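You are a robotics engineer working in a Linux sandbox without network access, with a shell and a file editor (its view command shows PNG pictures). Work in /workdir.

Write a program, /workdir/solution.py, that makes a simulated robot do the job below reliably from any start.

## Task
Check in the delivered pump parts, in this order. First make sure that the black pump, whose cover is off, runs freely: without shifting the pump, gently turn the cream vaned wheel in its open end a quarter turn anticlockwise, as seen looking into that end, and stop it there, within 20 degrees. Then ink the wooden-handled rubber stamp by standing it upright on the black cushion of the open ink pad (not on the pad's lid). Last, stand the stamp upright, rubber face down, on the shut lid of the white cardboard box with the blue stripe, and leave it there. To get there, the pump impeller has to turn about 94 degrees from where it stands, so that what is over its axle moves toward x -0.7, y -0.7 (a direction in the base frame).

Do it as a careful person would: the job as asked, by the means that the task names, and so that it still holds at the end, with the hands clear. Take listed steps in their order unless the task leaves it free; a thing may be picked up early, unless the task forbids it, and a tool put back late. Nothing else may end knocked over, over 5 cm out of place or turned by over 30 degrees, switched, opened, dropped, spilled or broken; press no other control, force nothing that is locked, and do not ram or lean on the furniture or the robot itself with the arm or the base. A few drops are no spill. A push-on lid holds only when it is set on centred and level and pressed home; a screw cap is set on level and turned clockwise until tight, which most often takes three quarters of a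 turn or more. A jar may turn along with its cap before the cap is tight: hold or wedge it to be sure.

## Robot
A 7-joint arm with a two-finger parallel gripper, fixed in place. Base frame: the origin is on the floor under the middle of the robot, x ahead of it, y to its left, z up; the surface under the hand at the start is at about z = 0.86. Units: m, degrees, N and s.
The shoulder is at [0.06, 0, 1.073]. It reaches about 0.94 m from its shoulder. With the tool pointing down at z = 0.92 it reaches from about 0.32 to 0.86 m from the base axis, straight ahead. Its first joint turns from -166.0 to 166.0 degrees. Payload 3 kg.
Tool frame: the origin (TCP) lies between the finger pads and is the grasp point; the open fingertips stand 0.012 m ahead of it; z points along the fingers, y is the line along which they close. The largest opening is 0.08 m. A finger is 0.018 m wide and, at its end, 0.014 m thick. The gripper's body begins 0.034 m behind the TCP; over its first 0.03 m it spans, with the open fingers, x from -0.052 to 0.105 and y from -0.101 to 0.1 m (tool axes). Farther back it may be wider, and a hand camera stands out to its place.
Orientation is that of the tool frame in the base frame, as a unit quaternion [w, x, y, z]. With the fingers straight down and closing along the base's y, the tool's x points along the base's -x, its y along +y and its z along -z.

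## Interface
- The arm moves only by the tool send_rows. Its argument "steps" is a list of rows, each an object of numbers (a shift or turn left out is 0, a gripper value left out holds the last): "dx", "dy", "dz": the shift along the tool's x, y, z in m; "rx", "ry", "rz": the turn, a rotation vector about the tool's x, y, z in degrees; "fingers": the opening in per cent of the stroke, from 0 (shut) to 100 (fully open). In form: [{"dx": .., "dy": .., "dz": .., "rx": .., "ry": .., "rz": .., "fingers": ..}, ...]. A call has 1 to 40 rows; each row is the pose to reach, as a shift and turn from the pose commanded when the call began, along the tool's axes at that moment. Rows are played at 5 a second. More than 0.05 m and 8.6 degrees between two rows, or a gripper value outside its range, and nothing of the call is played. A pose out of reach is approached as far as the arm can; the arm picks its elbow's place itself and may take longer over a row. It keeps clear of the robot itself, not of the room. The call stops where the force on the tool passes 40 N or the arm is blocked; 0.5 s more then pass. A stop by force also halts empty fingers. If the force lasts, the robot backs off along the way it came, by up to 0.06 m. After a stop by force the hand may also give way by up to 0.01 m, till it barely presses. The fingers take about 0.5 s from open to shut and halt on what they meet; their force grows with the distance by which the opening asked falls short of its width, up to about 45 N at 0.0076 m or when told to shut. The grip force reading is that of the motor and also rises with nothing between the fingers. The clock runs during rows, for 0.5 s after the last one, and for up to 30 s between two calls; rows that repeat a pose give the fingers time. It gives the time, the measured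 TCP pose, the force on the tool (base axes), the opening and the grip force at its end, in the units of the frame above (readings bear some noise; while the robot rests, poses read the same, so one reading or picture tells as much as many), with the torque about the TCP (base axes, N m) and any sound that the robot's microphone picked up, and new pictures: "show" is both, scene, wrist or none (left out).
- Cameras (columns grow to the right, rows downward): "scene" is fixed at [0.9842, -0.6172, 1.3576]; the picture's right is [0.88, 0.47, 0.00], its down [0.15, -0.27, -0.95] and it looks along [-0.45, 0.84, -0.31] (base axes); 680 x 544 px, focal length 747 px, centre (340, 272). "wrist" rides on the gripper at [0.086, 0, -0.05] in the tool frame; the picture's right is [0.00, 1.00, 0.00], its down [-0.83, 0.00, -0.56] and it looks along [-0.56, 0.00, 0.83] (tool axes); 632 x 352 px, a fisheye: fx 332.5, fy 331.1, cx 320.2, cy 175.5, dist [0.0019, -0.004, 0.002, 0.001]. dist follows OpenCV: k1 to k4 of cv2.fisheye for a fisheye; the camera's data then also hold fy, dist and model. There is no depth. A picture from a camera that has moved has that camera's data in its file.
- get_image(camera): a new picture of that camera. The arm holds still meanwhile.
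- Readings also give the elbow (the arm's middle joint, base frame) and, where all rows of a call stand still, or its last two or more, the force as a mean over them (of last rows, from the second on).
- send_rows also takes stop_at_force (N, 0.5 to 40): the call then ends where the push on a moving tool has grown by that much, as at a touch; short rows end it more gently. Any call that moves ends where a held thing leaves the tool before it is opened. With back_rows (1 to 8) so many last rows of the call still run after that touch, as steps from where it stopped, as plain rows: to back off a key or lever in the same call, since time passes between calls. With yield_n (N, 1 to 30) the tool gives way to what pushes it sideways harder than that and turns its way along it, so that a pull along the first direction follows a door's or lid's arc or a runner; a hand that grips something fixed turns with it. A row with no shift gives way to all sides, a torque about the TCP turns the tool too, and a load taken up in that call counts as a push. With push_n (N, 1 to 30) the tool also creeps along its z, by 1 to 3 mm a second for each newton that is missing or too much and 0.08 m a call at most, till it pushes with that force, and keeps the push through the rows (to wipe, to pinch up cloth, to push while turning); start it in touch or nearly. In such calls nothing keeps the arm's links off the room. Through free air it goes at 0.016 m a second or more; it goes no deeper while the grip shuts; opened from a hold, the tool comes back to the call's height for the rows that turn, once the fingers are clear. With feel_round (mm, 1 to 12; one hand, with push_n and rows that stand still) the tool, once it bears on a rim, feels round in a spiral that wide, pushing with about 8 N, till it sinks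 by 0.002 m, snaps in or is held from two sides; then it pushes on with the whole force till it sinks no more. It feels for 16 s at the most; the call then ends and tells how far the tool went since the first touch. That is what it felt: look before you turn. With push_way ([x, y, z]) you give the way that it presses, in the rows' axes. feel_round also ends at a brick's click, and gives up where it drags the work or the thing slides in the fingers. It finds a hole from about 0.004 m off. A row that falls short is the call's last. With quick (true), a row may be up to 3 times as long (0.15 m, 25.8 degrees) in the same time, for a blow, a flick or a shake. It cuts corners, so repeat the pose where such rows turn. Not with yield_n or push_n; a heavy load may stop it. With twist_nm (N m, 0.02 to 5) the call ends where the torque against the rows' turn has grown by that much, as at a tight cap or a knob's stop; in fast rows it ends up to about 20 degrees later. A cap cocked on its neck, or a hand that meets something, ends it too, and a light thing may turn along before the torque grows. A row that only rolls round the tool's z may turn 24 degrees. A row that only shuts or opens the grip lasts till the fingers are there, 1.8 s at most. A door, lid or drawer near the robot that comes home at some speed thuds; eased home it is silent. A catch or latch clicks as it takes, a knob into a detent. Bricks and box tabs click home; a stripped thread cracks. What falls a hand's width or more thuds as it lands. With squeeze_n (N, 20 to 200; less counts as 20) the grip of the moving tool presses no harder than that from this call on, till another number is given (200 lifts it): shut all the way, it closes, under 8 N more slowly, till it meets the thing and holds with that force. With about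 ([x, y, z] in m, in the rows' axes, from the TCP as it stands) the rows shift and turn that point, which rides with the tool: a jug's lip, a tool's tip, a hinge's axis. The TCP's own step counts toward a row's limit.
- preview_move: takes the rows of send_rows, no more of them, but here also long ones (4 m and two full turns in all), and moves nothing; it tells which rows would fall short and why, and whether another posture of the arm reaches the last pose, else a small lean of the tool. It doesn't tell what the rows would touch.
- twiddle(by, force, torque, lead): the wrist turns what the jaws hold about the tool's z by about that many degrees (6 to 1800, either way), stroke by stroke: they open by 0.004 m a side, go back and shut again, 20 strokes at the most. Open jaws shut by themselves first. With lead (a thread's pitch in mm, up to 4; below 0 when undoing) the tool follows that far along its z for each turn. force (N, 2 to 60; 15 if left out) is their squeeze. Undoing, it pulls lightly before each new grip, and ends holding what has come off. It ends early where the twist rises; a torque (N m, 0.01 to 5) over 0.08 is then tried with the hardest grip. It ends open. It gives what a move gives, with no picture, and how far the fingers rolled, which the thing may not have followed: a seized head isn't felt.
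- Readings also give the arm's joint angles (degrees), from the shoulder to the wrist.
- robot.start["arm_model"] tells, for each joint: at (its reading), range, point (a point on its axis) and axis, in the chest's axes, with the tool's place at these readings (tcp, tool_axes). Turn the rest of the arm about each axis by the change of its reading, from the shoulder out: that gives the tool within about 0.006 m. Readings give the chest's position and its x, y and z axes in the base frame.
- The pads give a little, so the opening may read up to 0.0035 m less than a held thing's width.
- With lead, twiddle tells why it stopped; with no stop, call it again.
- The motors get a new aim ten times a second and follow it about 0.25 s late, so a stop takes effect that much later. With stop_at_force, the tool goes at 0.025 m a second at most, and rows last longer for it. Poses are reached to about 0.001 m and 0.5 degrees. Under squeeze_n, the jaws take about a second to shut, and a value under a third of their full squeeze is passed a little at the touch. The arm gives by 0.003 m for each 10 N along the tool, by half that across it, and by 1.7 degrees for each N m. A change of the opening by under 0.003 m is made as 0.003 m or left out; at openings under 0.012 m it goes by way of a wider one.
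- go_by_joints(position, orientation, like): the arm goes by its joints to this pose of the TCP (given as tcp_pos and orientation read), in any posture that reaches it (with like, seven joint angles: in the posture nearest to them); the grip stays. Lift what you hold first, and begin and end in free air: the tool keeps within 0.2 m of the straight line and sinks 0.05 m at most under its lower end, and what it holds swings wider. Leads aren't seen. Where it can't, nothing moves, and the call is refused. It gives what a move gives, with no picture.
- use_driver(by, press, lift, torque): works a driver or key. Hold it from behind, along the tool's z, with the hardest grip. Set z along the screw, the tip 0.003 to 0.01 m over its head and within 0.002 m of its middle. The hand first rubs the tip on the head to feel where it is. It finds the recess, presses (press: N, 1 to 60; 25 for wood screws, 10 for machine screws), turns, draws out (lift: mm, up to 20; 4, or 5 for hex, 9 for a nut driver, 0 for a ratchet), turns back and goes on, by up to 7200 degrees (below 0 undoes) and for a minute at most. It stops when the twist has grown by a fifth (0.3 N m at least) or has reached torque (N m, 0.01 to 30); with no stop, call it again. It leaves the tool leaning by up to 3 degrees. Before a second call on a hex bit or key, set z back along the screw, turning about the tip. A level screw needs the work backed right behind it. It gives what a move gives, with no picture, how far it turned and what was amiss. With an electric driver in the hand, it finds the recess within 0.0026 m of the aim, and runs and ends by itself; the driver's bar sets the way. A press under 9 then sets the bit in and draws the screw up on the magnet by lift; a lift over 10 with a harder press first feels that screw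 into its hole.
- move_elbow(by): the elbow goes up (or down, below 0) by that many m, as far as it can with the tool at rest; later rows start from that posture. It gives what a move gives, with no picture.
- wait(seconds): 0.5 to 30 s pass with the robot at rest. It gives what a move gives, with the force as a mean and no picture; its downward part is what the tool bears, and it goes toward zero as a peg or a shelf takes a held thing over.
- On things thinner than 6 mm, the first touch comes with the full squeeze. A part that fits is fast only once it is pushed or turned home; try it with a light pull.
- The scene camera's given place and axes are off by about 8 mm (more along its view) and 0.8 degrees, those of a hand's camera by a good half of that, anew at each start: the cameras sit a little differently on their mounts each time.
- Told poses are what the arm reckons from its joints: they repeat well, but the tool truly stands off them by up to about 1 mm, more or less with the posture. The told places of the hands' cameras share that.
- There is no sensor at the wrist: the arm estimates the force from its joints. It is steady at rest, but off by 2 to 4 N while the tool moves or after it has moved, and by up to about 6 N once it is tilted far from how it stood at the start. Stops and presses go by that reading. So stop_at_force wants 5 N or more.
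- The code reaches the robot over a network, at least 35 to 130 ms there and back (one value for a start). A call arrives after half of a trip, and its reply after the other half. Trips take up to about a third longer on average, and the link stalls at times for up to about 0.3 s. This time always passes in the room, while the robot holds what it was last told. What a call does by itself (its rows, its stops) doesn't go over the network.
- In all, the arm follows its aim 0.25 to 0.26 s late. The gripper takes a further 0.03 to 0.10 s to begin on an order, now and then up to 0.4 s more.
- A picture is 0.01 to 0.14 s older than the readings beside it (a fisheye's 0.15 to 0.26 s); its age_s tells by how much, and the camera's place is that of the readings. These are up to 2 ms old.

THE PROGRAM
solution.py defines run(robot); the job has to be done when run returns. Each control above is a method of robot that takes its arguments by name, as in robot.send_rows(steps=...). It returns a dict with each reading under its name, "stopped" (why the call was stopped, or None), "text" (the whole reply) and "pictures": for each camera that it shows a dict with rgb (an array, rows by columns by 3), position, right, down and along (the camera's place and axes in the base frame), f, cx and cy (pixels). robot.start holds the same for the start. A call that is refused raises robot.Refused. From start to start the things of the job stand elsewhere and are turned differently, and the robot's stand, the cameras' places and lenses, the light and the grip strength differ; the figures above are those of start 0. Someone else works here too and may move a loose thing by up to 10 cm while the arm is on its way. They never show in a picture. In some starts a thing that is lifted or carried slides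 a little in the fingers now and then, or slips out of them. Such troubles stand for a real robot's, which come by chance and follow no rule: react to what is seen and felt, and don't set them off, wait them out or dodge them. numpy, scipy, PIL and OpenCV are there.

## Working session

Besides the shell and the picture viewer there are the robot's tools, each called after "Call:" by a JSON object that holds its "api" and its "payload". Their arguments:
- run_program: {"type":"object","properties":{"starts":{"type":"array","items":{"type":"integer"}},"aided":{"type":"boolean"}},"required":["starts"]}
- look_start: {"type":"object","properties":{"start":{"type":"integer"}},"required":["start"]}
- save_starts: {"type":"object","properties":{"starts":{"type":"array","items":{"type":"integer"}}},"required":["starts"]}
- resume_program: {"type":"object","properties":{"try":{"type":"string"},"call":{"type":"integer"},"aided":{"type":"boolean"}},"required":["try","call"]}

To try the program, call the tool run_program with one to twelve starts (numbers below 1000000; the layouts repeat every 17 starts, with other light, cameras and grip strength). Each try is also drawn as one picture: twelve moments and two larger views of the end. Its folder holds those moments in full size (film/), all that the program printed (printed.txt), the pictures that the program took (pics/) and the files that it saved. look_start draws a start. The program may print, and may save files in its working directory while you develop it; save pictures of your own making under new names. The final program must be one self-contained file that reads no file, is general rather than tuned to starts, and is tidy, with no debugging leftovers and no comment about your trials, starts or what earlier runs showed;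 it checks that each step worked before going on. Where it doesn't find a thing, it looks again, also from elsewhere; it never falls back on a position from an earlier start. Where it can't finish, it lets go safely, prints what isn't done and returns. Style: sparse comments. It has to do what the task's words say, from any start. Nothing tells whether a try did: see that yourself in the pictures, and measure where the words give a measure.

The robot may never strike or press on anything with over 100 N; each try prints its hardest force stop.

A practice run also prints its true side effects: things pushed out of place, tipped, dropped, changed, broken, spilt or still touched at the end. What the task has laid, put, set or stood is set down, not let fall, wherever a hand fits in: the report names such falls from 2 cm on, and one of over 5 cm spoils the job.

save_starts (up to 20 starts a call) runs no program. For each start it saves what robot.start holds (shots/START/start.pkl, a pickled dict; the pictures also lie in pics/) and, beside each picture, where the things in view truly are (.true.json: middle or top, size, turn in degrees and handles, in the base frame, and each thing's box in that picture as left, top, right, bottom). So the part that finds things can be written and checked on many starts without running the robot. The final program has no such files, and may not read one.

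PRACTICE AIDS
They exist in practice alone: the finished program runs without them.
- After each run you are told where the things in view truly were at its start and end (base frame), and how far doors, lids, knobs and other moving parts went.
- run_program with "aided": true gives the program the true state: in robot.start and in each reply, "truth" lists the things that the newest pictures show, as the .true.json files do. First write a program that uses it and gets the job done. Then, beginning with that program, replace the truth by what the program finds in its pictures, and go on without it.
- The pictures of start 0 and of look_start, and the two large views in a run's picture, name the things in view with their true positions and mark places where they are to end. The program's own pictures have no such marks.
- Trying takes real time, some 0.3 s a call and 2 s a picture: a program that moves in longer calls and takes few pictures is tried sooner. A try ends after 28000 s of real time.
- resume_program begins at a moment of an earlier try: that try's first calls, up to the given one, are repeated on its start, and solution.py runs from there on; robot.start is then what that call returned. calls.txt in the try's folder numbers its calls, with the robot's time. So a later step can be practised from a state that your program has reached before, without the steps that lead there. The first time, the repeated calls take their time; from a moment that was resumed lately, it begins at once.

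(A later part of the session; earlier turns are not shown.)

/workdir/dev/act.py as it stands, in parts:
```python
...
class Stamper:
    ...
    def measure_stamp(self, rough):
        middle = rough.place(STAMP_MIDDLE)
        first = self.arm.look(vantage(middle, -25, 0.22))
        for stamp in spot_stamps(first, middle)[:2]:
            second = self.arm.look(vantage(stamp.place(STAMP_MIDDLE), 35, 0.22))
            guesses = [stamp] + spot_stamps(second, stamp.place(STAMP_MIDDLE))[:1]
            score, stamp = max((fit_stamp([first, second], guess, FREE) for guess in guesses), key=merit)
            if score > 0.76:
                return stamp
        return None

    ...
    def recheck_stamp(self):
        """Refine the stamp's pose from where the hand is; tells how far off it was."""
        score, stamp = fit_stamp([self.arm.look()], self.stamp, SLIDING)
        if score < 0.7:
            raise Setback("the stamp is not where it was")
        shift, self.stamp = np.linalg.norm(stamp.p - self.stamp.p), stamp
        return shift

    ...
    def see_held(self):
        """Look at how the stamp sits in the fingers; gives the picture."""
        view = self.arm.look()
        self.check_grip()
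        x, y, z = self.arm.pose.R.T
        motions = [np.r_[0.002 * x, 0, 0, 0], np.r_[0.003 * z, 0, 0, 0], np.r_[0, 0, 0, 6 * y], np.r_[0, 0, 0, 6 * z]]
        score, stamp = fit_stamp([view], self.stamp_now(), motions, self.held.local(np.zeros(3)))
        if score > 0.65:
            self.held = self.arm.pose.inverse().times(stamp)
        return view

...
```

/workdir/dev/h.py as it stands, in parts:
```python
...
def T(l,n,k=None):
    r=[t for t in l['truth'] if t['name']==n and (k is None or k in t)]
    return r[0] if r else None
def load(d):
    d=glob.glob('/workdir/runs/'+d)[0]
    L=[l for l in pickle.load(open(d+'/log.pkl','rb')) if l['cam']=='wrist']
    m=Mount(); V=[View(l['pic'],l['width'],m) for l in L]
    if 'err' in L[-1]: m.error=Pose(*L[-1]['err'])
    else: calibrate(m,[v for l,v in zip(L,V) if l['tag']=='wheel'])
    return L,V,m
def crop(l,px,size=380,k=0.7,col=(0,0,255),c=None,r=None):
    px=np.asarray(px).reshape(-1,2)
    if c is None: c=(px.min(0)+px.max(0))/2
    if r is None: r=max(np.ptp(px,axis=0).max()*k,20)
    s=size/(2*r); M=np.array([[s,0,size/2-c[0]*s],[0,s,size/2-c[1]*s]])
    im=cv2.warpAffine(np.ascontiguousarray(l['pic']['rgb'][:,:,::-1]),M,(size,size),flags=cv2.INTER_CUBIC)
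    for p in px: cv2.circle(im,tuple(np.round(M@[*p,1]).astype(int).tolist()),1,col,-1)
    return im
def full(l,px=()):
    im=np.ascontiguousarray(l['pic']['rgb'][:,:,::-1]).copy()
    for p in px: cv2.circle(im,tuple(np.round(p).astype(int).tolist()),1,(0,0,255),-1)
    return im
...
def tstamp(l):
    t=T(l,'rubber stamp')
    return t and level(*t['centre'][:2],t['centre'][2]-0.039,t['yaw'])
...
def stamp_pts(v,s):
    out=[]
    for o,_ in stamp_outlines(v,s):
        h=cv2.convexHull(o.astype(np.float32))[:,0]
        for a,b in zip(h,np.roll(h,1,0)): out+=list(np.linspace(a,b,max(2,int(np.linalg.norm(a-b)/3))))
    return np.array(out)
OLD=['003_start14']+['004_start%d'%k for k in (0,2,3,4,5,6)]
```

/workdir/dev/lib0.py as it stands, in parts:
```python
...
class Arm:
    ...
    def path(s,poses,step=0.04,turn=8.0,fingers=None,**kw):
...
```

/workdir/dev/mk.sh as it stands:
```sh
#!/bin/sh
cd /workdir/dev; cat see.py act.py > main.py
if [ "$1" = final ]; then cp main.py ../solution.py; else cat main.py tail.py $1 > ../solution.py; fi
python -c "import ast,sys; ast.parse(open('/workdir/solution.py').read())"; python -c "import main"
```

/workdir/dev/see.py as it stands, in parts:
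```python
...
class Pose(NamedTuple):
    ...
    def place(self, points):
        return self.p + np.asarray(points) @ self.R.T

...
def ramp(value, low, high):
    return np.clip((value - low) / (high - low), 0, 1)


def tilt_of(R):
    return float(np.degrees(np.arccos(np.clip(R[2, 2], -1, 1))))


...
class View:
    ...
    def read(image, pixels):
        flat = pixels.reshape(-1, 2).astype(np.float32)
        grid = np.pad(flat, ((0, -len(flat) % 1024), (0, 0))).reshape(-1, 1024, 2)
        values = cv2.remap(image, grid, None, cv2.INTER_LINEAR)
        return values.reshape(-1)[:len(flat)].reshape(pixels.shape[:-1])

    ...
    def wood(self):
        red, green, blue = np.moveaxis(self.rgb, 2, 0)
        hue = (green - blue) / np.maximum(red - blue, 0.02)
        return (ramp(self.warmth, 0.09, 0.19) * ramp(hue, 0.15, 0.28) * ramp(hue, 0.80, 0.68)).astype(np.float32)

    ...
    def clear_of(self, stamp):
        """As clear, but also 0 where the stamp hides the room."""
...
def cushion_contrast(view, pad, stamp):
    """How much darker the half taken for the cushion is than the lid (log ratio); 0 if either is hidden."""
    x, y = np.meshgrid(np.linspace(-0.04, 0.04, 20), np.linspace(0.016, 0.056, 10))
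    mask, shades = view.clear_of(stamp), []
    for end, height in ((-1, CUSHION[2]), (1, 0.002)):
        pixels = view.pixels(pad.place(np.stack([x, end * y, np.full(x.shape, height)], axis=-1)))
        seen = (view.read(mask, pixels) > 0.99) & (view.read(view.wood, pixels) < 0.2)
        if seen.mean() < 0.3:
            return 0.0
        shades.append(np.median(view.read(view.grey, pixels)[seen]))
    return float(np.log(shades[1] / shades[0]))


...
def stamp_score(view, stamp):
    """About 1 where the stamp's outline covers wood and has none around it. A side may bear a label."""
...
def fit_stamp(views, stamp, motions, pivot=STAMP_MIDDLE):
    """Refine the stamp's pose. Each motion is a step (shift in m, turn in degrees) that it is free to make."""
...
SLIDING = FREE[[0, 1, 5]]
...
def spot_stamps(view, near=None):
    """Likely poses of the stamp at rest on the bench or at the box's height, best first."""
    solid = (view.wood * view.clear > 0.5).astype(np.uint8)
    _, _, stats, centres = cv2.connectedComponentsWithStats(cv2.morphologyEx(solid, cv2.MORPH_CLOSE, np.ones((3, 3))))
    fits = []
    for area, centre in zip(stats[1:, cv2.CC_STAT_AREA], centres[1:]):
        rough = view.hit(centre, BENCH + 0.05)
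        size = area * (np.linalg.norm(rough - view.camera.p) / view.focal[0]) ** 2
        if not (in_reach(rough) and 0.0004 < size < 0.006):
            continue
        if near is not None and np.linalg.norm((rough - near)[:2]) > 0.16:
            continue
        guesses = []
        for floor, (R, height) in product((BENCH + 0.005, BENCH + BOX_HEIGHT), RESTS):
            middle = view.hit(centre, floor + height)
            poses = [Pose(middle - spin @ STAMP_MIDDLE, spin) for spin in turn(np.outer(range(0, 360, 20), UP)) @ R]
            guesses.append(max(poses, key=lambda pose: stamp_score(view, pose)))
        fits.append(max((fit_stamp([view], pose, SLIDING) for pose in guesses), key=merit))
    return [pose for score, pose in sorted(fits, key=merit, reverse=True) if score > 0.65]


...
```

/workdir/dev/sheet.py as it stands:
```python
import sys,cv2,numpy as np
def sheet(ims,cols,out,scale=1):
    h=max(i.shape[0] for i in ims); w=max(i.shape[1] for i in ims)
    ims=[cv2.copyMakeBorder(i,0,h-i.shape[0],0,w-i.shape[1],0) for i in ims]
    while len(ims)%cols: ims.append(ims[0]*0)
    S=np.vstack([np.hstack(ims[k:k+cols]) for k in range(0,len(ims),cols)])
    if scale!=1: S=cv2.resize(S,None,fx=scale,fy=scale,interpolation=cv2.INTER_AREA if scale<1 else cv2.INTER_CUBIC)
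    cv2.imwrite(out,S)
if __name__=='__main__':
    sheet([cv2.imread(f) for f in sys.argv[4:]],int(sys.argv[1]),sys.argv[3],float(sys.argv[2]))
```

Call:
{"api": "run_program", "payload": {"starts": [6,0,2], "aided": true}}

```text
start 6: the program crashed; ended at 56 s after 39 calls; force stops 0; side effects: none; picture: runs/008_start6/film.png
truly, at the start (base frame, m): pump impeller middle [0.208, 0.584, 0.918], turned to -3.9 degrees (shut 0.0, open 360.0); rubber stamp middle [0.566, 0.349, 0.899], turned 71.0 degrees; ink pad top [0.473, 0.275, 0.874], turned -164.0 degrees; taper plug box lid middle [0.531, 0.523, 0.914], turned to -0.0 degrees (shut 0.0, open 150.0); small wing nut middle [0.199, 0.541, 0.945], turned 45.0 degrees; small wing nut middle [0.245, 0.587, 0.954], turned 45.0 degrees; small wing nut middle [0.206, 0.548, 0.881], turned 45.0 degrees; small wing nut middle [0.251, 0.593, 0.89], turned 45.0 degrees; lock washer box lid middle [0.427, 0.567, 0.903], turned to -0.0 degrees (shut 0.0, open 150.0); water pump middle [0.151, 0.641, 0.912], turned 45.0 degrees; lock washer box middle [0.429, 0.569, 0.881], turned -55.0 degrees; cap screw box lid middle [0.479, 0.601, 0.915], turned to -0.0 degrees (shut 0.0, open 150.0); cap screw box middle [0.477, 0.6, 0.887], turned -48.0 degrees; ink pad middle [0.483, 0.241, 0.868], turned -164.0 degrees; taper plug box middle [0.529, 0.521, 0.887], turned -46.0 degrees
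truly, at the end (base frame, m): pump impeller middle [0.208, 0.584, 0.918], turned to 91.8 degrees (shut 0.0, open 360.0); rubber stamp middle [0.566, 0.349, 0.899], turned 71.0 degrees; ink pad top [0.473, 0.275, 0.874], turned -164.0 degrees; taper plug box lid middle [0.531, 0.523, 0.914], turned to -0.0 degrees (shut 0.0, open 150.0); ink pad middle [0.483, 0.241, 0.868], turned -164.0 degrees
truly, parts that move: pump impeller turns from 0 (shut) to 360 (open) degrees: -3.9 at the start, -3.9 to 91.8 on the way, 91.8 at the end; taper plug box lid turns from 0 (shut) to 150 (open) degrees: -0 at the start, -0 to -0 on the way, -0 at the end; lock washer box lid turns from 0 (shut) to 150 (open) degrees: -0 at the start, -0 to -0 on the way, -0 at the end; cap screw box lid turns from 0 (shut) to 150 (open) degrees: -0 at the start, -0 to -0 on the way, -0 at the end
The wheel runs freely and has turned by 96 degrees.
Traceback (most recent call last):
  File "solution.py", line 989, in run
    try: _run(robot)
         ~~~~^^^^^^^
  File "solution.py", line 939, in run
    step()
    ~~~~^^
  File "solution.py", line 935, in <lambda>
    "inking the stamp": lambda: stamper.stand_on(PAD),
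                                ~~~~~~~~~~~~~~~~^^^^^
  File "solution.py", line 905, in stand_on
    self.find(BOX)
    ~~~~~~~~~^^^^^
  File "solution.py", line 791, in find
    self.places[stand.name] = self.arm.search(stand.name, spot, confirm, self.places.get(stand.name))
                              ~~~~~~~~~~~~~~~^^^^^^^^^^^^^^^^^^^^^^^^^^^^^^^^^^^^^^^^^^^^^^^^^^^^^^^^
  File "solution.py", line 642, in search
    for sighting in chain([] if hint is None else [hint], sightings):
                    ~~~~~^^^^^^^^^^^^^^^^^^^^^^^^^^^^^^^^^^^^^^^^^^^
  File "solution.py", line 641, in <genexpr>
    sightings = (sighting for pose in stations for sighting in spot(self.look(pose)))
                                                               ~~~~^^^^^^^^^^^^^^^^^
  File "solution.py", line 786, in spot
    return stand.spot(view, self.stamp_now())
           ~~~~~~~~~~^^^^^^^^^^^^^^^^^^^^^^^^
  File "solution.py", line 400, in spot_boxes
    places = search_print(view, view.clear_of(stamp), BOX_PRINT, BENCH + BOX_HEIGHT)
  File "solution.py", line 386, in search_print
    for _, pose in match_print(view, mask, patches, middle, span, 0.005, range(0, 360, 10)):
                   ~~~~~~~~~~~^^^^^^^^^^^^^^^^^^^^^^^^^^^^^^^^^^^^^^^^^^^^^^^^^^^^^^^^^^^^^
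  File "solution.py", line 981, in match_print
    if inspect.stack(0)[1].functionin('fit_box','is_at'): say('      print %.2f'%r[0][0],r[0][1].p*1e3,round(r[0][1].yaw))
       ^^^^^^^^^^^^^^^^^^^^^^^^^^^^^^
AttributeError: 'FrameInfo' object has no attribute 'functionin'. Did you mean: 'function'?

start 0: the program crashed; ended at 52 s after 39 calls; force stops 0; side effects: none; picture: runs/008_start0/film.png
truly, at the start (base frame, m): pump impeller middle [0.243, 0.62, 0.918], turned to -3.9 degrees (shut 0.0, open 360.0); rubber stamp middle [0.686, 0.357, 0.899], turned -144.0 degrees; ink pad top [0.623, 0.186, 0.874], turned -176.0 degrees; taper plug box lid middle [0.566, 0.558, 0.914], turned to -0.0 degrees (shut 0.0, open 150.0); small wing nut middle [0.235, 0.577, 0.945], turned 45.0 degrees; small wing nut middle [0.28, 0.622, 0.954], turned 45.0 degrees; small wing nut middle [0.241, 0.583, 0.881], turned 45.0 degrees; ink pad middle [0.626, 0.15, 0.868], turned -176.0 degrees; lock washer box lid middle [0.463, 0.603, 0.903], turned to -0.0 degrees (shut 0.0, open 150.0); lock washer box middle [0.464, 0.604, 0.881], turned -55.0 degrees; small wing nut middle [0.286, 0.628, 0.89], turned 45.0 degrees; taper plug box middle [0.564, 0.556, 0.887], turned -46.0 degrees; cap screw box lid middle [0.514, 0.636, 0.915], turned to -0.0 degrees (shut 0.0, open 150.0); cap screw box middle [0.512, 0.635, 0.887], turned -48.0 degrees; pump head middle [0.734, 0.282, 0.886], turned -45.0 degrees
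truly, at the end (base frame, m): pump impeller middle [0.243, 0.62, 0.918], turned to 92.2 degrees (shut 0.0, open 360.0); rubber stamp middle [0.686, 0.357, 0.899], turned -144.0 degrees; ink pad top [0.623, 0.186, 0.874], turned -176.0 degrees; taper plug box lid middle [0.566, 0.558, 0.914], turned to -0.0 degrees (shut 0.0, open 150.0)
truly, parts that move: pump impeller turns from 0 (shut) to 360 (open) degrees: -3.9 at the start, -3.9 to 92.2 on the way, 92.2 at the end; taper plug box lid turns from 0 (shut) to 150 (open) degrees: -0 at the start, -0 to -0 on the way, -0 at the end; lock washer box lid turns from 0 (shut) to 150 (open) degrees: -0 at the start, -0 to -0 on the way, -0 at the end; cap screw box lid turns from 0 (shut) to 150 (open) degrees: -0 at the start, -0 to -0 on the way, -0 at the end; clamp arm turns from 0 (shut) to 90 (open) degrees: -0 at the start, -0 to -0 on the way, -0 at the end
The wheel runs freely and has turned by 97 degrees.
Traceback (most recent call last):
  File "solution.py", line 989, in run
    try: _run(robot)
         ~~~~^^^^^^^
  File "solution.py", line 939, in run
    step()
    ~~~~^^
  File "solution.py", line 935, in <lambda>
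    "inking the stamp": lambda: stamper.stand_on(PAD),
                                ~~~~~~~~~~~~~~~~^^^^^
  File "solution.py", line 905, in stand_on
    self.find(BOX)
    ~~~~~~~~~^^^^^
  File "solution.py", line 791, in find
    self.places[stand.name] = self.arm.search(stand.name, spot, confirm, self.places.get(stand.name))
                              ~~~~~~~~~~~~~~~^^^^^^^^^^^^^^^^^^^^^^^^^^^^^^^^^^^^^^^^^^^^^^^^^^^^^^^^
  File "solution.py", line 642, in search
    for sighting in chain([] if hint is None else [hint], sightings):
                    ~~~~~^^^^^^^^^^^^^^^^^^^^^^^^^^^^^^^^^^^^^^^^^^^
  File "solution.py", line 641, in <genexpr>
    sightings = (sighting for pose in stations for sighting in spot(self.look(pose)))
                                                               ~~~~^^^^^^^^^^^^^^^^^
  File "solution.py", line 786, in spot
    return stand.spot(view, self.stamp_now())
           ~~~~~~~~~~^^^^^^^^^^^^^^^^^^^^^^^^
  File "solution.py", line 400, in spot_boxes
    places = search_print(view, view.clear_of(stamp), BOX_PRINT, BENCH + BOX_HEIGHT)
  File "solution.py", line 386, in search_print
    for _, pose in match_print(view, mask, patches, middle, span, 0.005, range(0, 360, 10)):
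                   ~~~~~~~~~~~^^^^^^^^^^^^^^^^^^^^^^^^^^^^^^^^^^^^^^^^^^^^^^^^^^^^^^^^^^^^^
  File "solution.py", line 981, in match_print
    if inspect.stack(0)[1].functionin('fit_box','is_at'): say('      print %.2f'%r[0][0],r[0][1].p*1e3,round(r[0][1].yaw))
       ^^^^^^^^^^^^^^^^^^^^^^^^^^^^^^
AttributeError: 'FrameInfo' object has no attribute 'functionin'. Did you mean: 'function'?

start 2: the program crashed; ended at 52 s after 39 calls; force stops 0; side effects: none; picture: runs/008_start2/film.png
truly, at the start (base frame, m): pump impeller middle [0.279, 0.584, 0.918], turned to -3.9 degrees (shut 0.0, open 360.0); rubber stamp middle [0.66, 0.272, 0.899], turned -107.0 degrees; ink pad top [0.461, 0.3, 0.874], turned 77.0 degrees; taper plug box lid middle [0.602, 0.522, 0.914], turned to -0.0 degrees (shut 0.0, open 150.0); small wing nut middle [0.27, 0.541, 0.945], turned 45.0 degrees; water pump middle [0.222, 0.641, 0.912], turned 45.0 degrees; small wing nut middle [0.316, 0.587, 0.954], turned 45.0 degrees; small wing nut middle [0.277, 0.548, 0.881], turned 45.0 degrees; small wing nut middle [0.322, 0.593, 0.89], turned 45.0 degrees
truly, at the end (base frame, m): pump impeller middle [0.279, 0.584, 0.918], turned to 92.3 degrees (shut 0.0, open 360.0); rubber stamp middle [0.66, 0.272, 0.899], turned -107.0 degrees; ink pad top [0.461, 0.3, 0.874], turned 77.0 degrees; taper plug box lid middle [0.602, 0.522, 0.914], turned to -0.0 degrees (shut 0.0, open 150.0); ink pad middle [0.426, 0.308, 0.868], turned 77.0 degrees; small wing nut middle [0.27, 0.541, 0.945], turned 45.0 degrees
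truly, parts that move: pump impeller turns from 0 (shut) to 360 (open) degrees: -3.9 at the start, -3.9 to 92.3 on the way, 92.3 at the end; taper plug box lid turns from 0 (shut) to 150 (open) degrees: -0 at the start, -0 to -0 on the way, -0 at the end; lock washer box lid turns from 0 (shut) to 150 (open) degrees: -0 at the start, -0 to -0 on the way, -0 at the end; cap screw box lid turns from 0 (shut) to 150 (open) degrees: -0 at the start, -0 to -0 on the way, -0 at the end
The wheel runs freely and has turned by 96 degrees.
Traceback (most recent call last):
  File "solution.py", line 989, in run
    try: _run(robot)
         ~~~~^^^^^^^
  File "solution.py", line 939, in run
    step()
    ~~~~^^
  File "solution.py", line 935, in <lambda>
    "inking the stamp": lambda: stamper.stand_on(PAD),
                                ~~~~~~~~~~~~~~~~^^^^^
  File "solution.py", line 905, in stand_on
    self.find(BOX)
    ~~~~~~~~~^^^^^
  File "solution.py", line 791, in find
    self.places[stand.name] = self.arm.search(stand.name, spot, confirm, self.places.get(stand.name))
                              ~~~~~~~~~~~~~~~^^^^^^^^^^^^^^^^^^^^^^^^^^^^^^^^^^^^^^^^^^^^^^^^^^^^^^^^
  File "solution.py", line 642, in search
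    for sighting in chain([] if hint is None else [hint], sightings):
                    ~~~~~^^^^^^^^^^^^^^^^^^^^^^^^^^^^^^^^^^^^^^^^^^^
  File "solution.py", line 641, in <genexpr>
    sightings = (sighting for pose in stations for sighting in spot(self.look(pose)))
                                                               ~~~~^^^^^^^^^^^^^^^^^
  File "solution.py", line 786, in spot
    return stand.spot(view, self.stamp_now())
           ~~~~~~~~~~^^^^^^^^^^^^^^^^^^^^^^^^
  File "solution.py", line 400, in spot_boxes
    places = search_print(view, view.clear_of(stamp), BOX_PRINT, BENCH + BOX_HEIGHT)
  File "solution.py", line 386, in search_print
    for _, pose in match_print(view, mask, patches, middle, span, 0.005, range(0, 360, 10)):
                   ~~~~~~~~~~~^^^^^^^^^^^^^^^^^^^^^^^^^^^^^^^^^^^^^^^^^^^^^^^^^^^^^^^^^^^^^
  File "solution.py", line 981, in match_print
    if inspect.stack(0)[1].functionin('fit_box','is_at'): say('      print %.2f'%r[0][0],r[0][1].p*1e3,round(r[0][1].yaw))
       ^^^^^^^^^^^^^^^^^^^^^^^^^^^^^^
AttributeError: 'FrameInfo' object has no attribute 'functionin'. Did you mean: 'function'?
```

```bash
cd /workdir/dev; sed -i "s/functionin(/function in (/" tail.py; ./mk.sh; wc -l see.py act.py; grep -n "^def \|^class " main.py | tr '\n' ' ' | cut -c1-2500
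```

```text
  544 see.py
  399 act.py
  943 total
34:class Pose(NamedTuple): 62:def unit(v): 66:def bearing(v): 70:def heading(degrees): 74:def turn(degrees): 78:def level(x, y, z, yaw): 82:def wrap(angle, period=360.0): 86:def ramp(value, low, high): 90:def tilt_of(R): 94:def angle_between(a, b): 98:def in_reach(points): 110:class Mount: 115:class View: 191:def fit_edges(pairs, views, masks, guess, spread, reaches, tolerance=1.5, black=0.0): 228:def calibrate(mount, views): 257:def wheel_pose(x, y, z, facing): 262:def ring(radius, depth, degrees): 267:def spot_wheels(view): 292:def fit_wheel(views, wheel, spread, reaches): 309:def vane_phase(view, wheel): 341:def match_print(view, mask, patches, middle, span, cell, yaws): 381:def search_print(view, mask, patches, z): 392:def fit_box(view, box, stamp): 399:def spot_boxes(view, stamp): 404:def fit_pad(view, pad, stamp): 425:def cushion_contrast(view, pad, stamp): 438:def spot_pads(view, stamp): 452:def stamp_outlines(view, stamp): 468:def stamp_score(view, stamp): 493:def fit_stamp(views, stamp, motions, pivot=STAMP_MIDDLE): 518:def spot_stamps(view, near=None): 539:def merit(fit): 547:class Setback(Exception): 551:class Stuck(Exception): 555:def hand(azimuth, lean=0.0): 560:def camera_at(point, azimuth, lean=0.0): 565:def easy_azimuth(point): 570:def vantage(point, swing=0.0, height=0.25): 575:def station(radius, azimuth, z, swing, lean): 585:class Arm: 659:def measure_wheel(arm, wheel): 677:class Impeller: 735:class Stand(NamedTuple): 760:class Stamper: 931:def run(robot): 
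```

Call:
{"api": "run_program", "payload": {"starts": [6], "aided": true}}

```text
start 6: the program ran to its end; ended at 191 s after 107 calls; force stops 0; side effects: none; picture: runs/009_start6/film.png
truly, at the start (base frame, m): pump impeller middle [0.208, 0.584, 0.918], turned to -3.9 degrees (shut 0.0, open 360.0); rubber stamp middle [0.566, 0.349, 0.899], turned 71.0 degrees; ink pad top [0.473, 0.275, 0.874], turned -164.0 degrees; taper plug box lid middle [0.531, 0.523, 0.914], turned to -0.0 degrees (shut 0.0, open 150.0); small wing nut middle [0.199, 0.541, 0.945], turned 45.0 degrees; small wing nut middle [0.245, 0.587, 0.954], turned 45.0 degrees; small wing nut middle [0.206, 0.548, 0.881], turned 45.0 degrees; small wing nut middle [0.251, 0.593, 0.89], turned 45.0 degrees; lock washer box lid middle [0.427, 0.567, 0.903], turned to -0.0 degrees (shut 0.0, open 150.0); water pump middle [0.151, 0.641, 0.912], turned 45.0 degrees; lock washer box middle [0.429, 0.569, 0.881], turned -55.0 degrees; cap screw box lid middle [0.479, 0.601, 0.915], turned to -0.0 degrees (shut 0.0, open 150.0); cap screw box middle [0.477, 0.6, 0.887], turned -48.0 degrees; ink pad middle [0.483, 0.241, 0.868], turned -164.0 degrees; taper plug box middle [0.529, 0.521, 0.887], turned -46.0 degrees
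truly, at the end (base frame, m): pump impeller middle [0.208, 0.584, 0.918], turned to 90.0 degrees (shut 0.0, open 360.0); rubber stamp middle [0.477, 0.275, 0.913], turned 17.0 degrees; ink pad top [0.473, 0.275, 0.874], turned -164.0 degrees; taper plug box lid middle [0.531, 0.523, 0.914], turned to -0.0 degrees (shut 0.0, open 150.0)
truly, parts that move: pump impeller turns from 0 (shut) to 360 (open) degrees: -3.9 at the start, -3.9 to 90 on the way, 90 at the end; taper plug box lid turns from 0 (shut) to 150 (open) degrees: -0 at the start, -0 to -0 on the way, -0 at the end; lock washer box lid turns from 0 (shut) to 150 (open) degrees: -0 at the start, -0 to -0 on the way, -0 at the end; cap screw box lid turns from 0 (shut) to 150 (open) degrees: -0 at the start, -0 to -0 on the way, -0 at the end; clamp arm turns from 0 (shut) to 90 (open) degrees: -0 at the start, -0 to -0 on the way, -0 at the end; clamp lever turns from 0 (shut) to 40 (open) degrees: -0 at the start, -0 to -0 on the way, -0 at the end; button slides from 0 (shut) to 2 (open) mm: -0 at the start, -0 to -0 on the way, -0 at the end
The wheel runs freely and has turned by 94 degrees.
Stopped because the ink pad is nowhere to be seen. Not done: inking the stamp, standing the stamp on the box.
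```

```bash
cd /workdir/runs/009_start6; sed -n '/look 17/,/look 29/p' notes.txt | cut -c1-150; cd ../../dev; python - <<'E'
import sys; sys.path.insert(0,'/workdir/dev')
from h import *
L,V,m=load('009_start6')
ims=[]
for k in (20,21,22,23):
    im=full(L[k]); im[V[k].clear_of(tstamp(L[k]))<1]//=2; ims.append(im)
sheet(ims,2,'/workdir/v/a.png',1.2)
E
```

```text
look 17 confirm t 90.5 [ 455.9  209.5 1059.1] w 0.0801 q [ 76 -23 -45 138 -19  60  -3] miss 0.8
      fit_pad [0.4848, 0.2399, -164.1946] [1.0]
look 18 recheck_stamp t 96.5 [568.1 348.4 967.6] w 0.056 q [ 76  25 -46 110  22  55 -52] 
     true [0.566, 0.349, 0.899] 0 71.0 [0.86, 0.938]
     fit 0.91 [566.2 348.5 899. ] tilt 0.0 yaw 70 foot 860.0
look 19 recheck_stamp t 101.5 [565.8 348.5 908.1] w 0.056 q [ 74  30 -43 112  27  48 -55] 
     true [0.566, 0.349, 0.899] 0 71.0 [0.86, 0.938]
     fit 0.94 [566.3 349.2 899. ] tilt 0.0 yaw 70 foot 860.0
look 20 see_held t 108.0 [473.5 274.2 946.8] w 0.0262 q [100   4 -67 137   6  42  12] 
     true [0.474, 0.274, 0.938] 0 17.0 [0.899, 0.977]
     fit 0.95 [472.5 273.6 939.8] tilt 2.8 yaw 15 foot 900.9
      print 0.88 [476.8 243.9 874. ] -164
  t 112.4 STOP stopped in row 6: the force on the tool changed by as much a [475.9 275.5 922.8] [0.3, 2.5, 2.4] 0.0262
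look 21 measure_stamp t 119.6 [ 454.5  265.  1080.6] w 0.0801 q [ 93 -23 -55 131 -20  64  25] miss 0.9
     true [0.477, 0.275, 0.913] 0 17.0 [0.874, 0.952]
look 22 measure_stamp t 124.4 [ 477.9  251.7 1069.6] w 0.0801 q [106 -30 -68 128 -30  67 -30] miss 1.0
     true [0.477, 0.275, 0.913] 0 17.0 [0.874, 0.952]
     fit 0.82 [477.6 274.8 911.5] tilt 1.6 yaw -166 foot 872.6
     fit 0.83 [477.5 274.8 912.4] tilt 0.7 yaw 17 foot 873.4
look 23 confirm t 129.4 [ 459.1  211.6 1058.8] w 0.0801 q [ 90 -30 -57 136 -28  64   4] miss 1.2
      fit_pad [0.4847, 0.2401, -164.2326] [0.98]
      fit_pad [0.4843, 0.2408, 15.2747] [0.58]
      fit_pad [0.7048, 0.4889, 0.5794] [0.37]
      fit_pad [0.7179, 0.4709, -79.8501] [0.33]
look 24 <genexpr> t 134.0 [ 368.4  257.6 1270.7] w 0.0801 q [ 88 -37 -33 118 -20  91  24] miss 0.9
      fit_pad [0.4836, 0.2376, -164.2241] [1.0]
      fit_pad [0.483, 0.2388, 15.3815] [0.76]
      fit_pad [0.49, -0.0493, -135.1275] [0.69]
      fit_pad [0.7286, 0.4693, -89.0411] [0.38]
look 25 <genexpr> t 141.3 [ 393.1  275.5 1180.2] w 0.0801 q [102 -49 -50 130 -29  76 -28] miss 0.3
      fit_pad [0.7097, 0.4783, -4.3974] [0.29]
      fit_pad [0.7273, 0.4652, -98.0398] [0.38]
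      fit_pad [0.1094, 0.7281, 41.2567] [0.37]
      fit_pad [0.0463, 0.7939, 42.005] [0.64]
look 26 <genexpr> t 146.4 [ 224.1  388.6 1268.9] w 0.0801 q [104 -30 -27 116 -14  88  20] miss 1.8
      fit_pad [0.4851, 0.2366, -163.7782] [1.0]
      fit_pad [0.7202, 0.4682, -85.8257] [0.43]
      fit_pad [0.4968, 0.258, -74.0727] [0.46]
      fit_pad [0.4821, 0.2372, 12.8524] [0.67]
look 27 <genexpr> t 154.2 [ 443.4   78.1 1268.6] w 0.0801 q [ 76 -47 -40 118 -29  97  30] miss 1.4
      fit_pad [0.4832, 0.2389, -164.1343] [1.0]
      fit_pad [0.483, 0.2394, 15.4795] [0.71]
      fit_pad [0.4128, 0.0284, 43.8063] [0.67]
      fit_pad [0.7225, 0.4733, -82.5187] [0.42]
look 28 <genexpr> t 160.9 [ 451.5  315.1 1198.6] w 0.0801 q [ 92 -16 -47 112 -12  80  44] miss 1.7
      fit_pad [0.4828, 0.2381, -164.2179] [1.0]
      fit_pad [0.483, 0.2385, 14.7049] [0.62]
      fit_pad [0.7239, 0.4698, -86.9264] [0.38]
      fit_pad [0.5037, 0.2286, -76.0066] [0.53]
look 29 <genexpr> t 167.5 [ 254.8  254.3 1220.4] w 0.0801 q [ 96 -45 -29 129 -16  99  29] miss 0.5
```

View /workdir/v/a.png

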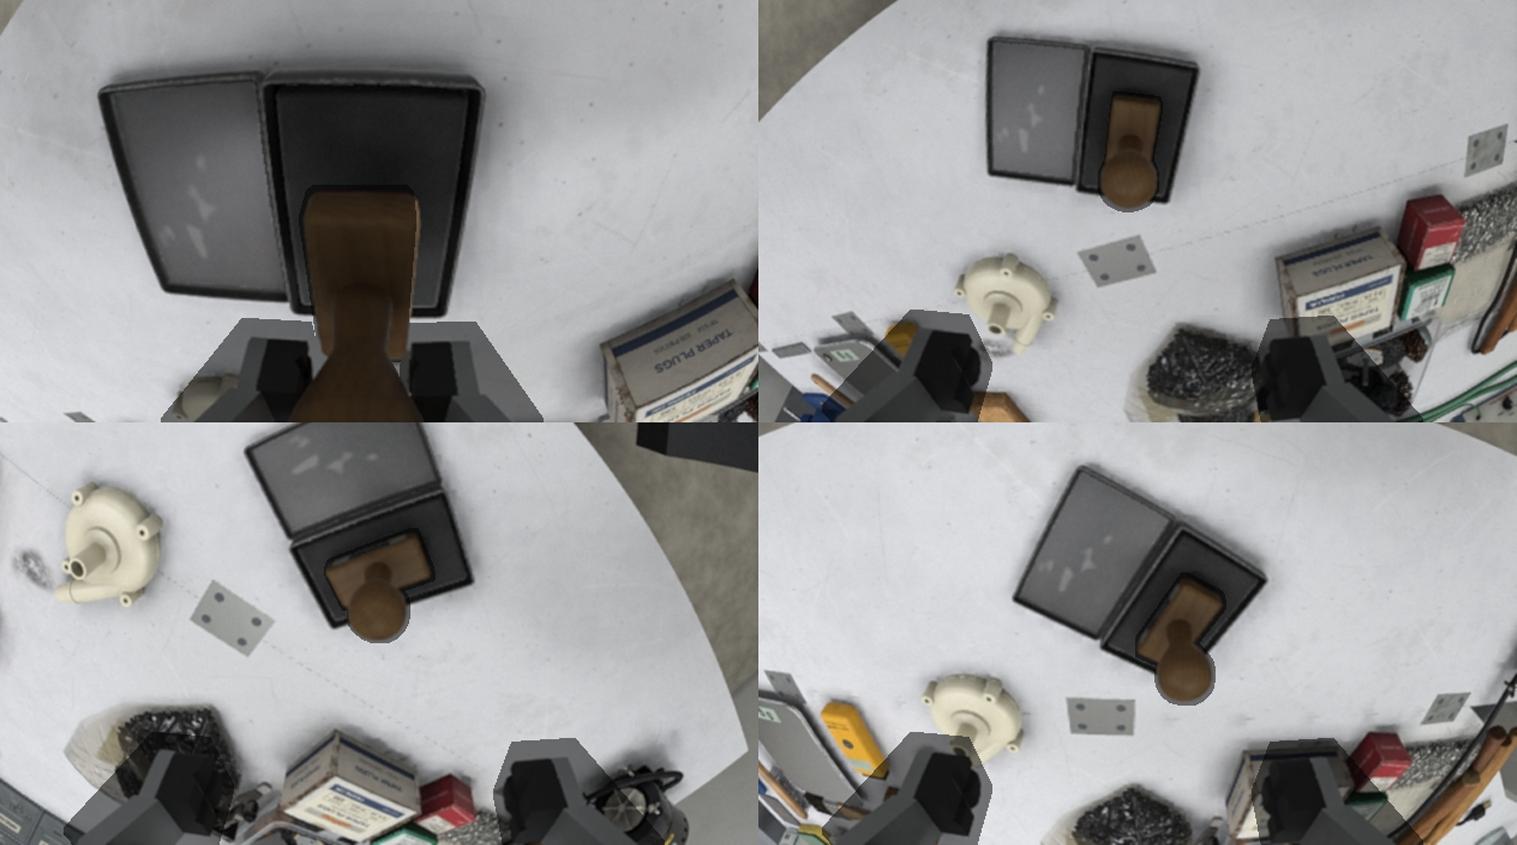

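```bash
cd /workdir/dev; python - <<'E'
s=open('see.py').read()
def rep(a,b):
    global s
    assert a in s,a
    s=s.replace(a,b)
rep("np.linspace(-0.04, 0.04, 20), np.linspace(0.016, 0.056, 10)","np.linspace(-0.044, 0.044, 24), np.linspace(0.011, 0.061, 14)")
rep("if seen.mean() < 0.3:","if seen.mean() < 0.08:")
open('see.py','w').write(s)
E
./mk.sh; cat > t20.py <<'E'
from h import *
D=[]
for d in OLD[1:]+['009_start6']:
    L,V,m=load(d)
    for l,v in zip(L,V):
        if l['tag'] in('stamp','onpad','done','measure_stamp','recheck_stamp','survey','overbox','overpad') and tstamp(l):
            D.append((l['tag']+('P' if abs(tstamp(l).p[2]-0.874)<0.002 else ''),v,tstamp(l),l))
def wood(self,a,b,lo,hi):
    red, green, blue = np.moveaxis(self.rgb, 2, 0)
    hue = (green - blue) / np.maximum(red - blue, 0.02)
    w=(red-blue)/(a*self.grey+b)
    return (ramp(w, lo, hi) * ramp(hue, 0.15, 0.28) * ramp(hue, 0.80, 0.68)).astype(np.float32)
for prm in [(3,0.08,0.09,0.19),(2,0.4,0.09,0.17),(1.5,0.6,0.08,0.15),(1,0.8,0.07,0.14),(1,0.8,0.09,0.16),(0,1.2,0.07,0.14)]:
    R={}
    for tag,v,s,l in D:
        v.__dict__['wood']=wood(v,*prm)
        sc,f=fit_stamp([v],s,SLIDING*0.3)
        R.setdefault(tag,[]).append(sc)
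    print(prm,{k:'%.2f/%.2f'%(min(r),np.mean(r)) for k,r in R.items()})
ims=[]
for tag,v,s,l in D:
    if tag in('done','measure_stampP') and len(ims)<16:
        px=stamp_pts(v,s); ims.append(crop(l,px,300)); ims.append(crop(dict(pic=dict(rgb=np.uint8(255*np.dstack([wood(v,1.5,0.6,0.08,0.15)]*3)))),px,300))
sheet(ims,4,'../v/a.png')
E
python t20.py
```

```text
(3, 0.08, 0.09, 0.19) {'survey': '0.80/0.85', 'stamp': '0.83/0.89', 'overpad': '0.86/0.91', 'onpadP': '0.86/0.90', 'overbox': '0.91/0.94', 'done': '0.87/0.89', 'measure_stamp': '0.93/0.93', 'recheck_stamp': '0.91/0.92', 'measure_stampP': '0.84/0.87'}
(2, 0.4, 0.09, 0.17) {'survey': '0.88/0.92', 'stamp': '0.94/0.97', 'overpad': '0.93/0.94', 'onpadP': '0.92/0.94', 'overbox': '0.92/0.94', 'done': '0.96/0.97', 'measure_stamp': '0.97/0.98', 'recheck_stamp': '0.95/0.95', 'measure_stampP': '0.92/0.93'}
(1.5, 0.6, 0.08, 0.15) {'survey': '0.91/0.94', 'stamp': '0.95/0.97', 'overpad': '0.94/0.95', 'onpadP': '0.92/0.94', 'overbox': '0.91/0.94', 'done': '0.95/0.96', 'measure_stamp': '0.97/0.98', 'recheck_stamp': '0.95/0.95', 'measure_stampP': '0.91/0.93'}
(1, 0.8, 0.07, 0.14) {'survey': '0.90/0.95', 'stamp': '0.94/0.96', 'overpad': '0.94/0.95', 'onpadP': '0.92/0.94', 'overbox': '0.91/0.93', 'done': '0.94/0.95', 'measure_stamp': '0.96/0.97', 'recheck_stamp': '0.95/0.95', 'measure_stampP': '0.90/0.93'}
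(1, 0.8, 0.09, 0.16) {'survey': '0.90/0.94', 'stamp': '0.95/0.97', 'overpad': '0.92/0.94', 'onpadP': '0.91/0.94', 'overbox': '0.90/0.93', 'done': '0.96/0.96', 'measure_stamp': '0.97/0.98', 'recheck_stamp': '0.95/0.95', 'measure_stampP': '0.92/0.94'}
(0, 1.2, 0.07, 0.14) {'survey': '0.87/0.94', 'stamp': '0.93/0.95', 'overpad': '0.92/0.94', 'onpadP': '0.91/0.94', 'overbox': '0.87/0.91', 'done': '0.91/0.93', 'measure_stamp': '0.94/0.96', 'recheck_stamp': '0.94/0.94', 'measure_stampP': '0.91/0.93'}
```

View /workdir/v/a.png

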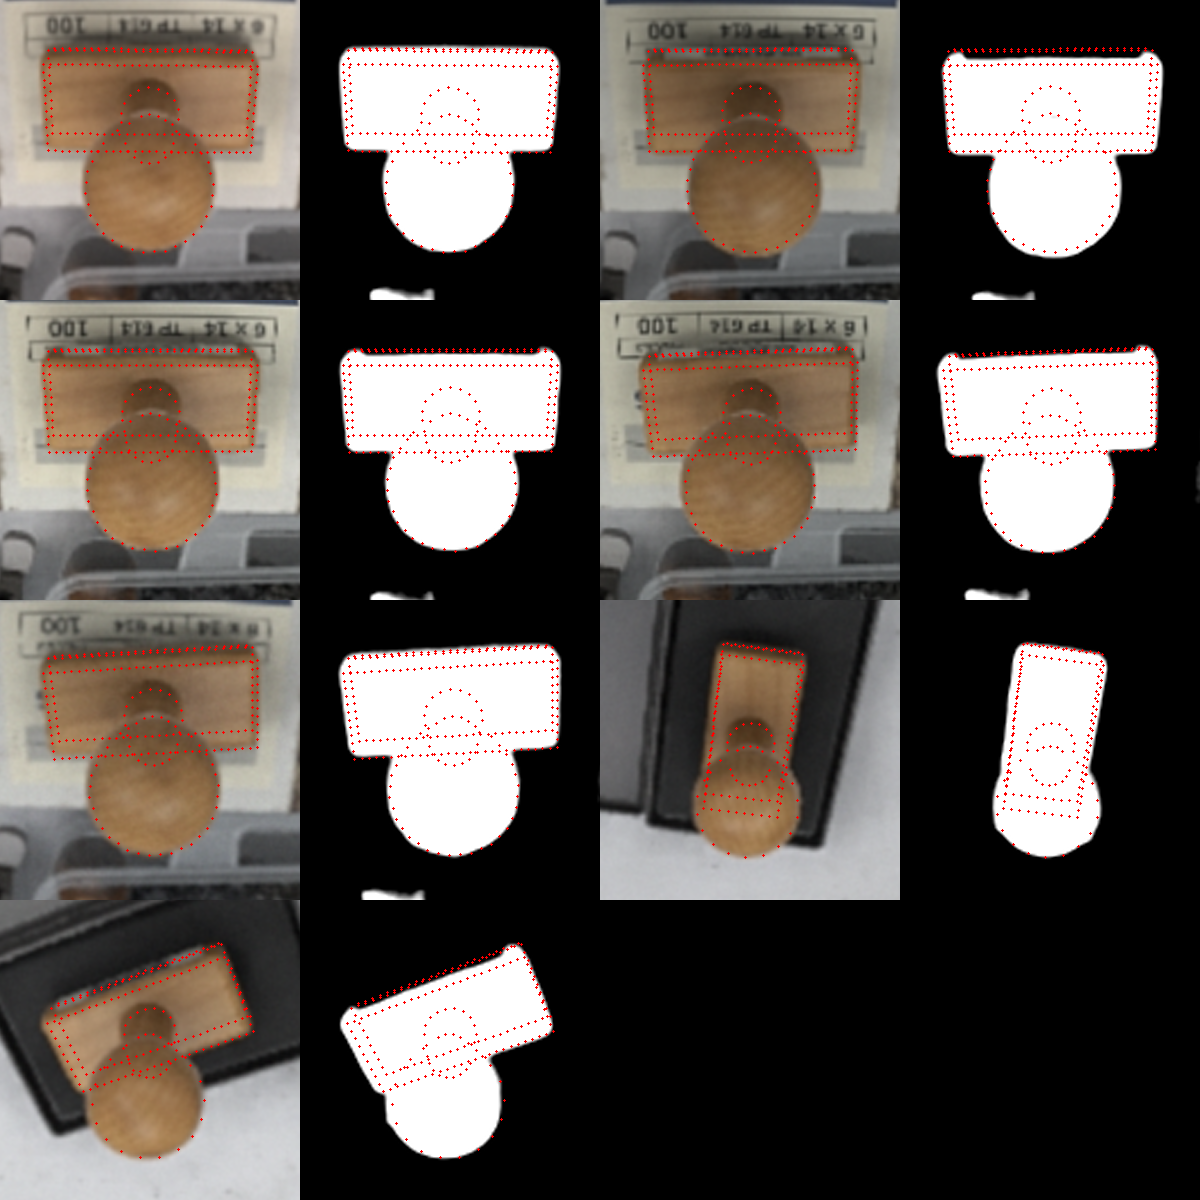

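```bash
cd /workdir/dev; python - <<'E'
s=open('see.py').read()
def rep(a,b):
    global s
    assert a in s,a
    s=s.replace(a,b)
rep("        return (ramp(self.warmth, 0.09, 0.19) * ramp(hue","        strength = (red - blue) / (1.5 * self.grey + 0.6)\n        return (ramp(strength, 0.08, 0.15) * ramp(hue")
open('see.py','w').write(s)
E
./mk.sh; cat > t15.py <<'E'
from h import *
S=[]
for d in OLD[1:]+['009_start6']:
    L,V,m=load(d)
    for l,v in zip(L,V):
        if l['tag'] in('stamp','pre','onpad','done','measure_stamp','recheck_stamp') and tstamp(l): S.append([v,tstamp(l),l])
L,V,m=load('004_start6'); t=T(L[-1],'rubber stamp')
ly=spot_stamps(V[-1])[0]; print(ly.place([0,0,0.039])*1e3,tilt_of(ly.R),t,stamp_score(V[-1],ly))
def setx(x):
    main.HANDLE=np.array([(x[0],x[1]),(x[2],x[3]),(x[4],x[5]),(0.022,x[6])])
    main.BLOCK=np.array([(0,x[7]-0.0012,x[8]-0.0012),(x[9],x[7],x[8]),(x[10],x[7],x[8])])
x=np.array([0.063,0.0149,0.056,0.0132,0.0366,0.0064,0.008,0.0297,0.0136,0.005,0.0168])
for it in range(2):
    setx(x)
    for s in S:
        sc,p=fit_stamp([s[0]],tstamp(s[2]),SLIDING*0.3); s[1]=p
    sc,ly=fit_stamp([V[-1]],ly,SLIDING)
    def f(x):
        setx(x); return -np.mean([stamp_score(v,p) for v,p,l in S])-0.1*stamp_score(V[-1],ly)
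    r=minimize(f,x,method='Nelder-Mead',options=dict(initial_simplex=x+np.vstack([np.zeros(11),np.eye(11)*0.001]),maxfev=350))
    x=r.x; print(x*1e3,-r.fun,stamp_score(V[-1],ly))
    E=np.array([s[2]['R'].T@(s[1].p-tstamp(s[2]).p) for s in S])*1e3; print(E.mean(0),E.std(0))
E
python t15.py
```

```text
[557.57 348.56 881.  ] 89.99999999999999 {'name': 'rubber stamp', 'centre': [0.559, 0.353, 0.876], 'size': [0.062, 0.032, 0.078], 'yaw': 118.0, 'tilt': 89, 'foot_top_z': [0.859, 0.892], 'handles': [[0.578, 0.364, 0.876]]} 0.9119829535484314
[62.2  15.32 56.01 13.58 36.75  6.44  8.21 30.04 13.87  4.77 16.81] 1.057056183059041 0.8959000110626221
[ 0.38 -0.14  0.  ] [0.53 0.5  0.03]
[62.2  15.32 56.1  13.65 36.85  6.54  7.93 30.03 13.87  4.8  16.81] 1.0593098419468578 0.899458646774292
[ 0.22 -0.15  0.  ] [0.56 0.51 0.03]
```

```bash
cd /workdir/dev; python - <<'E'
import re
s=open('see.py').read()
s=re.sub(r"HANDLE = np.array\(.*\)  #","HANDLE = np.array([(0.0623, 0.0153), (0.056, 0.0136), (0.0368, 0.0065), (0.022, 0.008)])  #",s)
s=re.sub(r"BLOCK = np.array\(.*\)  #","BLOCK = np.array([(0.0, 0.0288, 0.0127), (0.0048, 0.030, 0.0139), (0.0168, 0.030, 0.0139)])  #",s)
open('see.py','w').write(s)
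E
./mk.sh; cat > t21.py <<'E'
from h import *
for d in OLD[1:]+['009_start6']:
    L,V,m=load(d); o=[]
    for l,v in zip(L,V):
        if l['tag'] in('survey','<genexpr>','box','pad','confirm'):
            t=time.time(); ts=tstamp(l); r=spot_stamps(v)
            o.append(l['tag'][:3]+' '+' '.join('%s%.2f%s'%('*' if ts and np.linalg.norm(s.p-ts.p)<0.02 else '',stamp_score(v,s),'L' if tilt_of(s.R)>45 else '') for s in r)+('' if ts else ' -'))
    print(d,' | '.join(o),round(time.time()-t,1))
E
python t21.py
```

```text
004_start0 sur *0.92 0.81L | sur *0.89 0.75 | box *0.91 | pad 0.83 1.4
004_start2 sur *0.90 0.66L | sur *0.89 | box *0.93 | pad 0.84L 0.76L 1.4
004_start3 sur *0.95 0.72L | sur *0.95 0.72 | box *0.97 | pad *0.90 0.6
004_start4 sur *0.90 0.70 | sur *0.91 | box *0.96 | pad 0.86L 0.7
004_start5 sur *0.96 0.69L | sur *0.91 | box  | pad *0.93 0.8
004_start6 sur *0.92 0.75L | sur *0.92 | box *0.96 | pad *0.92 0.84L 1.3
009_start6 <ge *0.95 | <ge *0.94 0.72L | con  | <ge *0.94 0.72L | <ge *0.94 0.73L | con *0.93 0.71L | con *0.94 0.71L | <ge 0.91 0.73L | <ge *0.95 | <ge *0.93 0.77L | <ge *0.94 0.74L | <ge 0.89 0.73L | <ge *0.90 0.78L 0.73L | <ge  | <ge 0.75L 0.7
```

```bash
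cd /workdir/dev; sed -i 's/if score > 0.65\]/if score > 0.72]/' see.py; sed -i 's/if score > 0.76:/if score > 0.82:/; s/if score < 0.7:/if score < 0.8:/; s/if score > 0.65:/if score > 0.75:/' act.py; ./mk.sh
```

```text
(no output)
```

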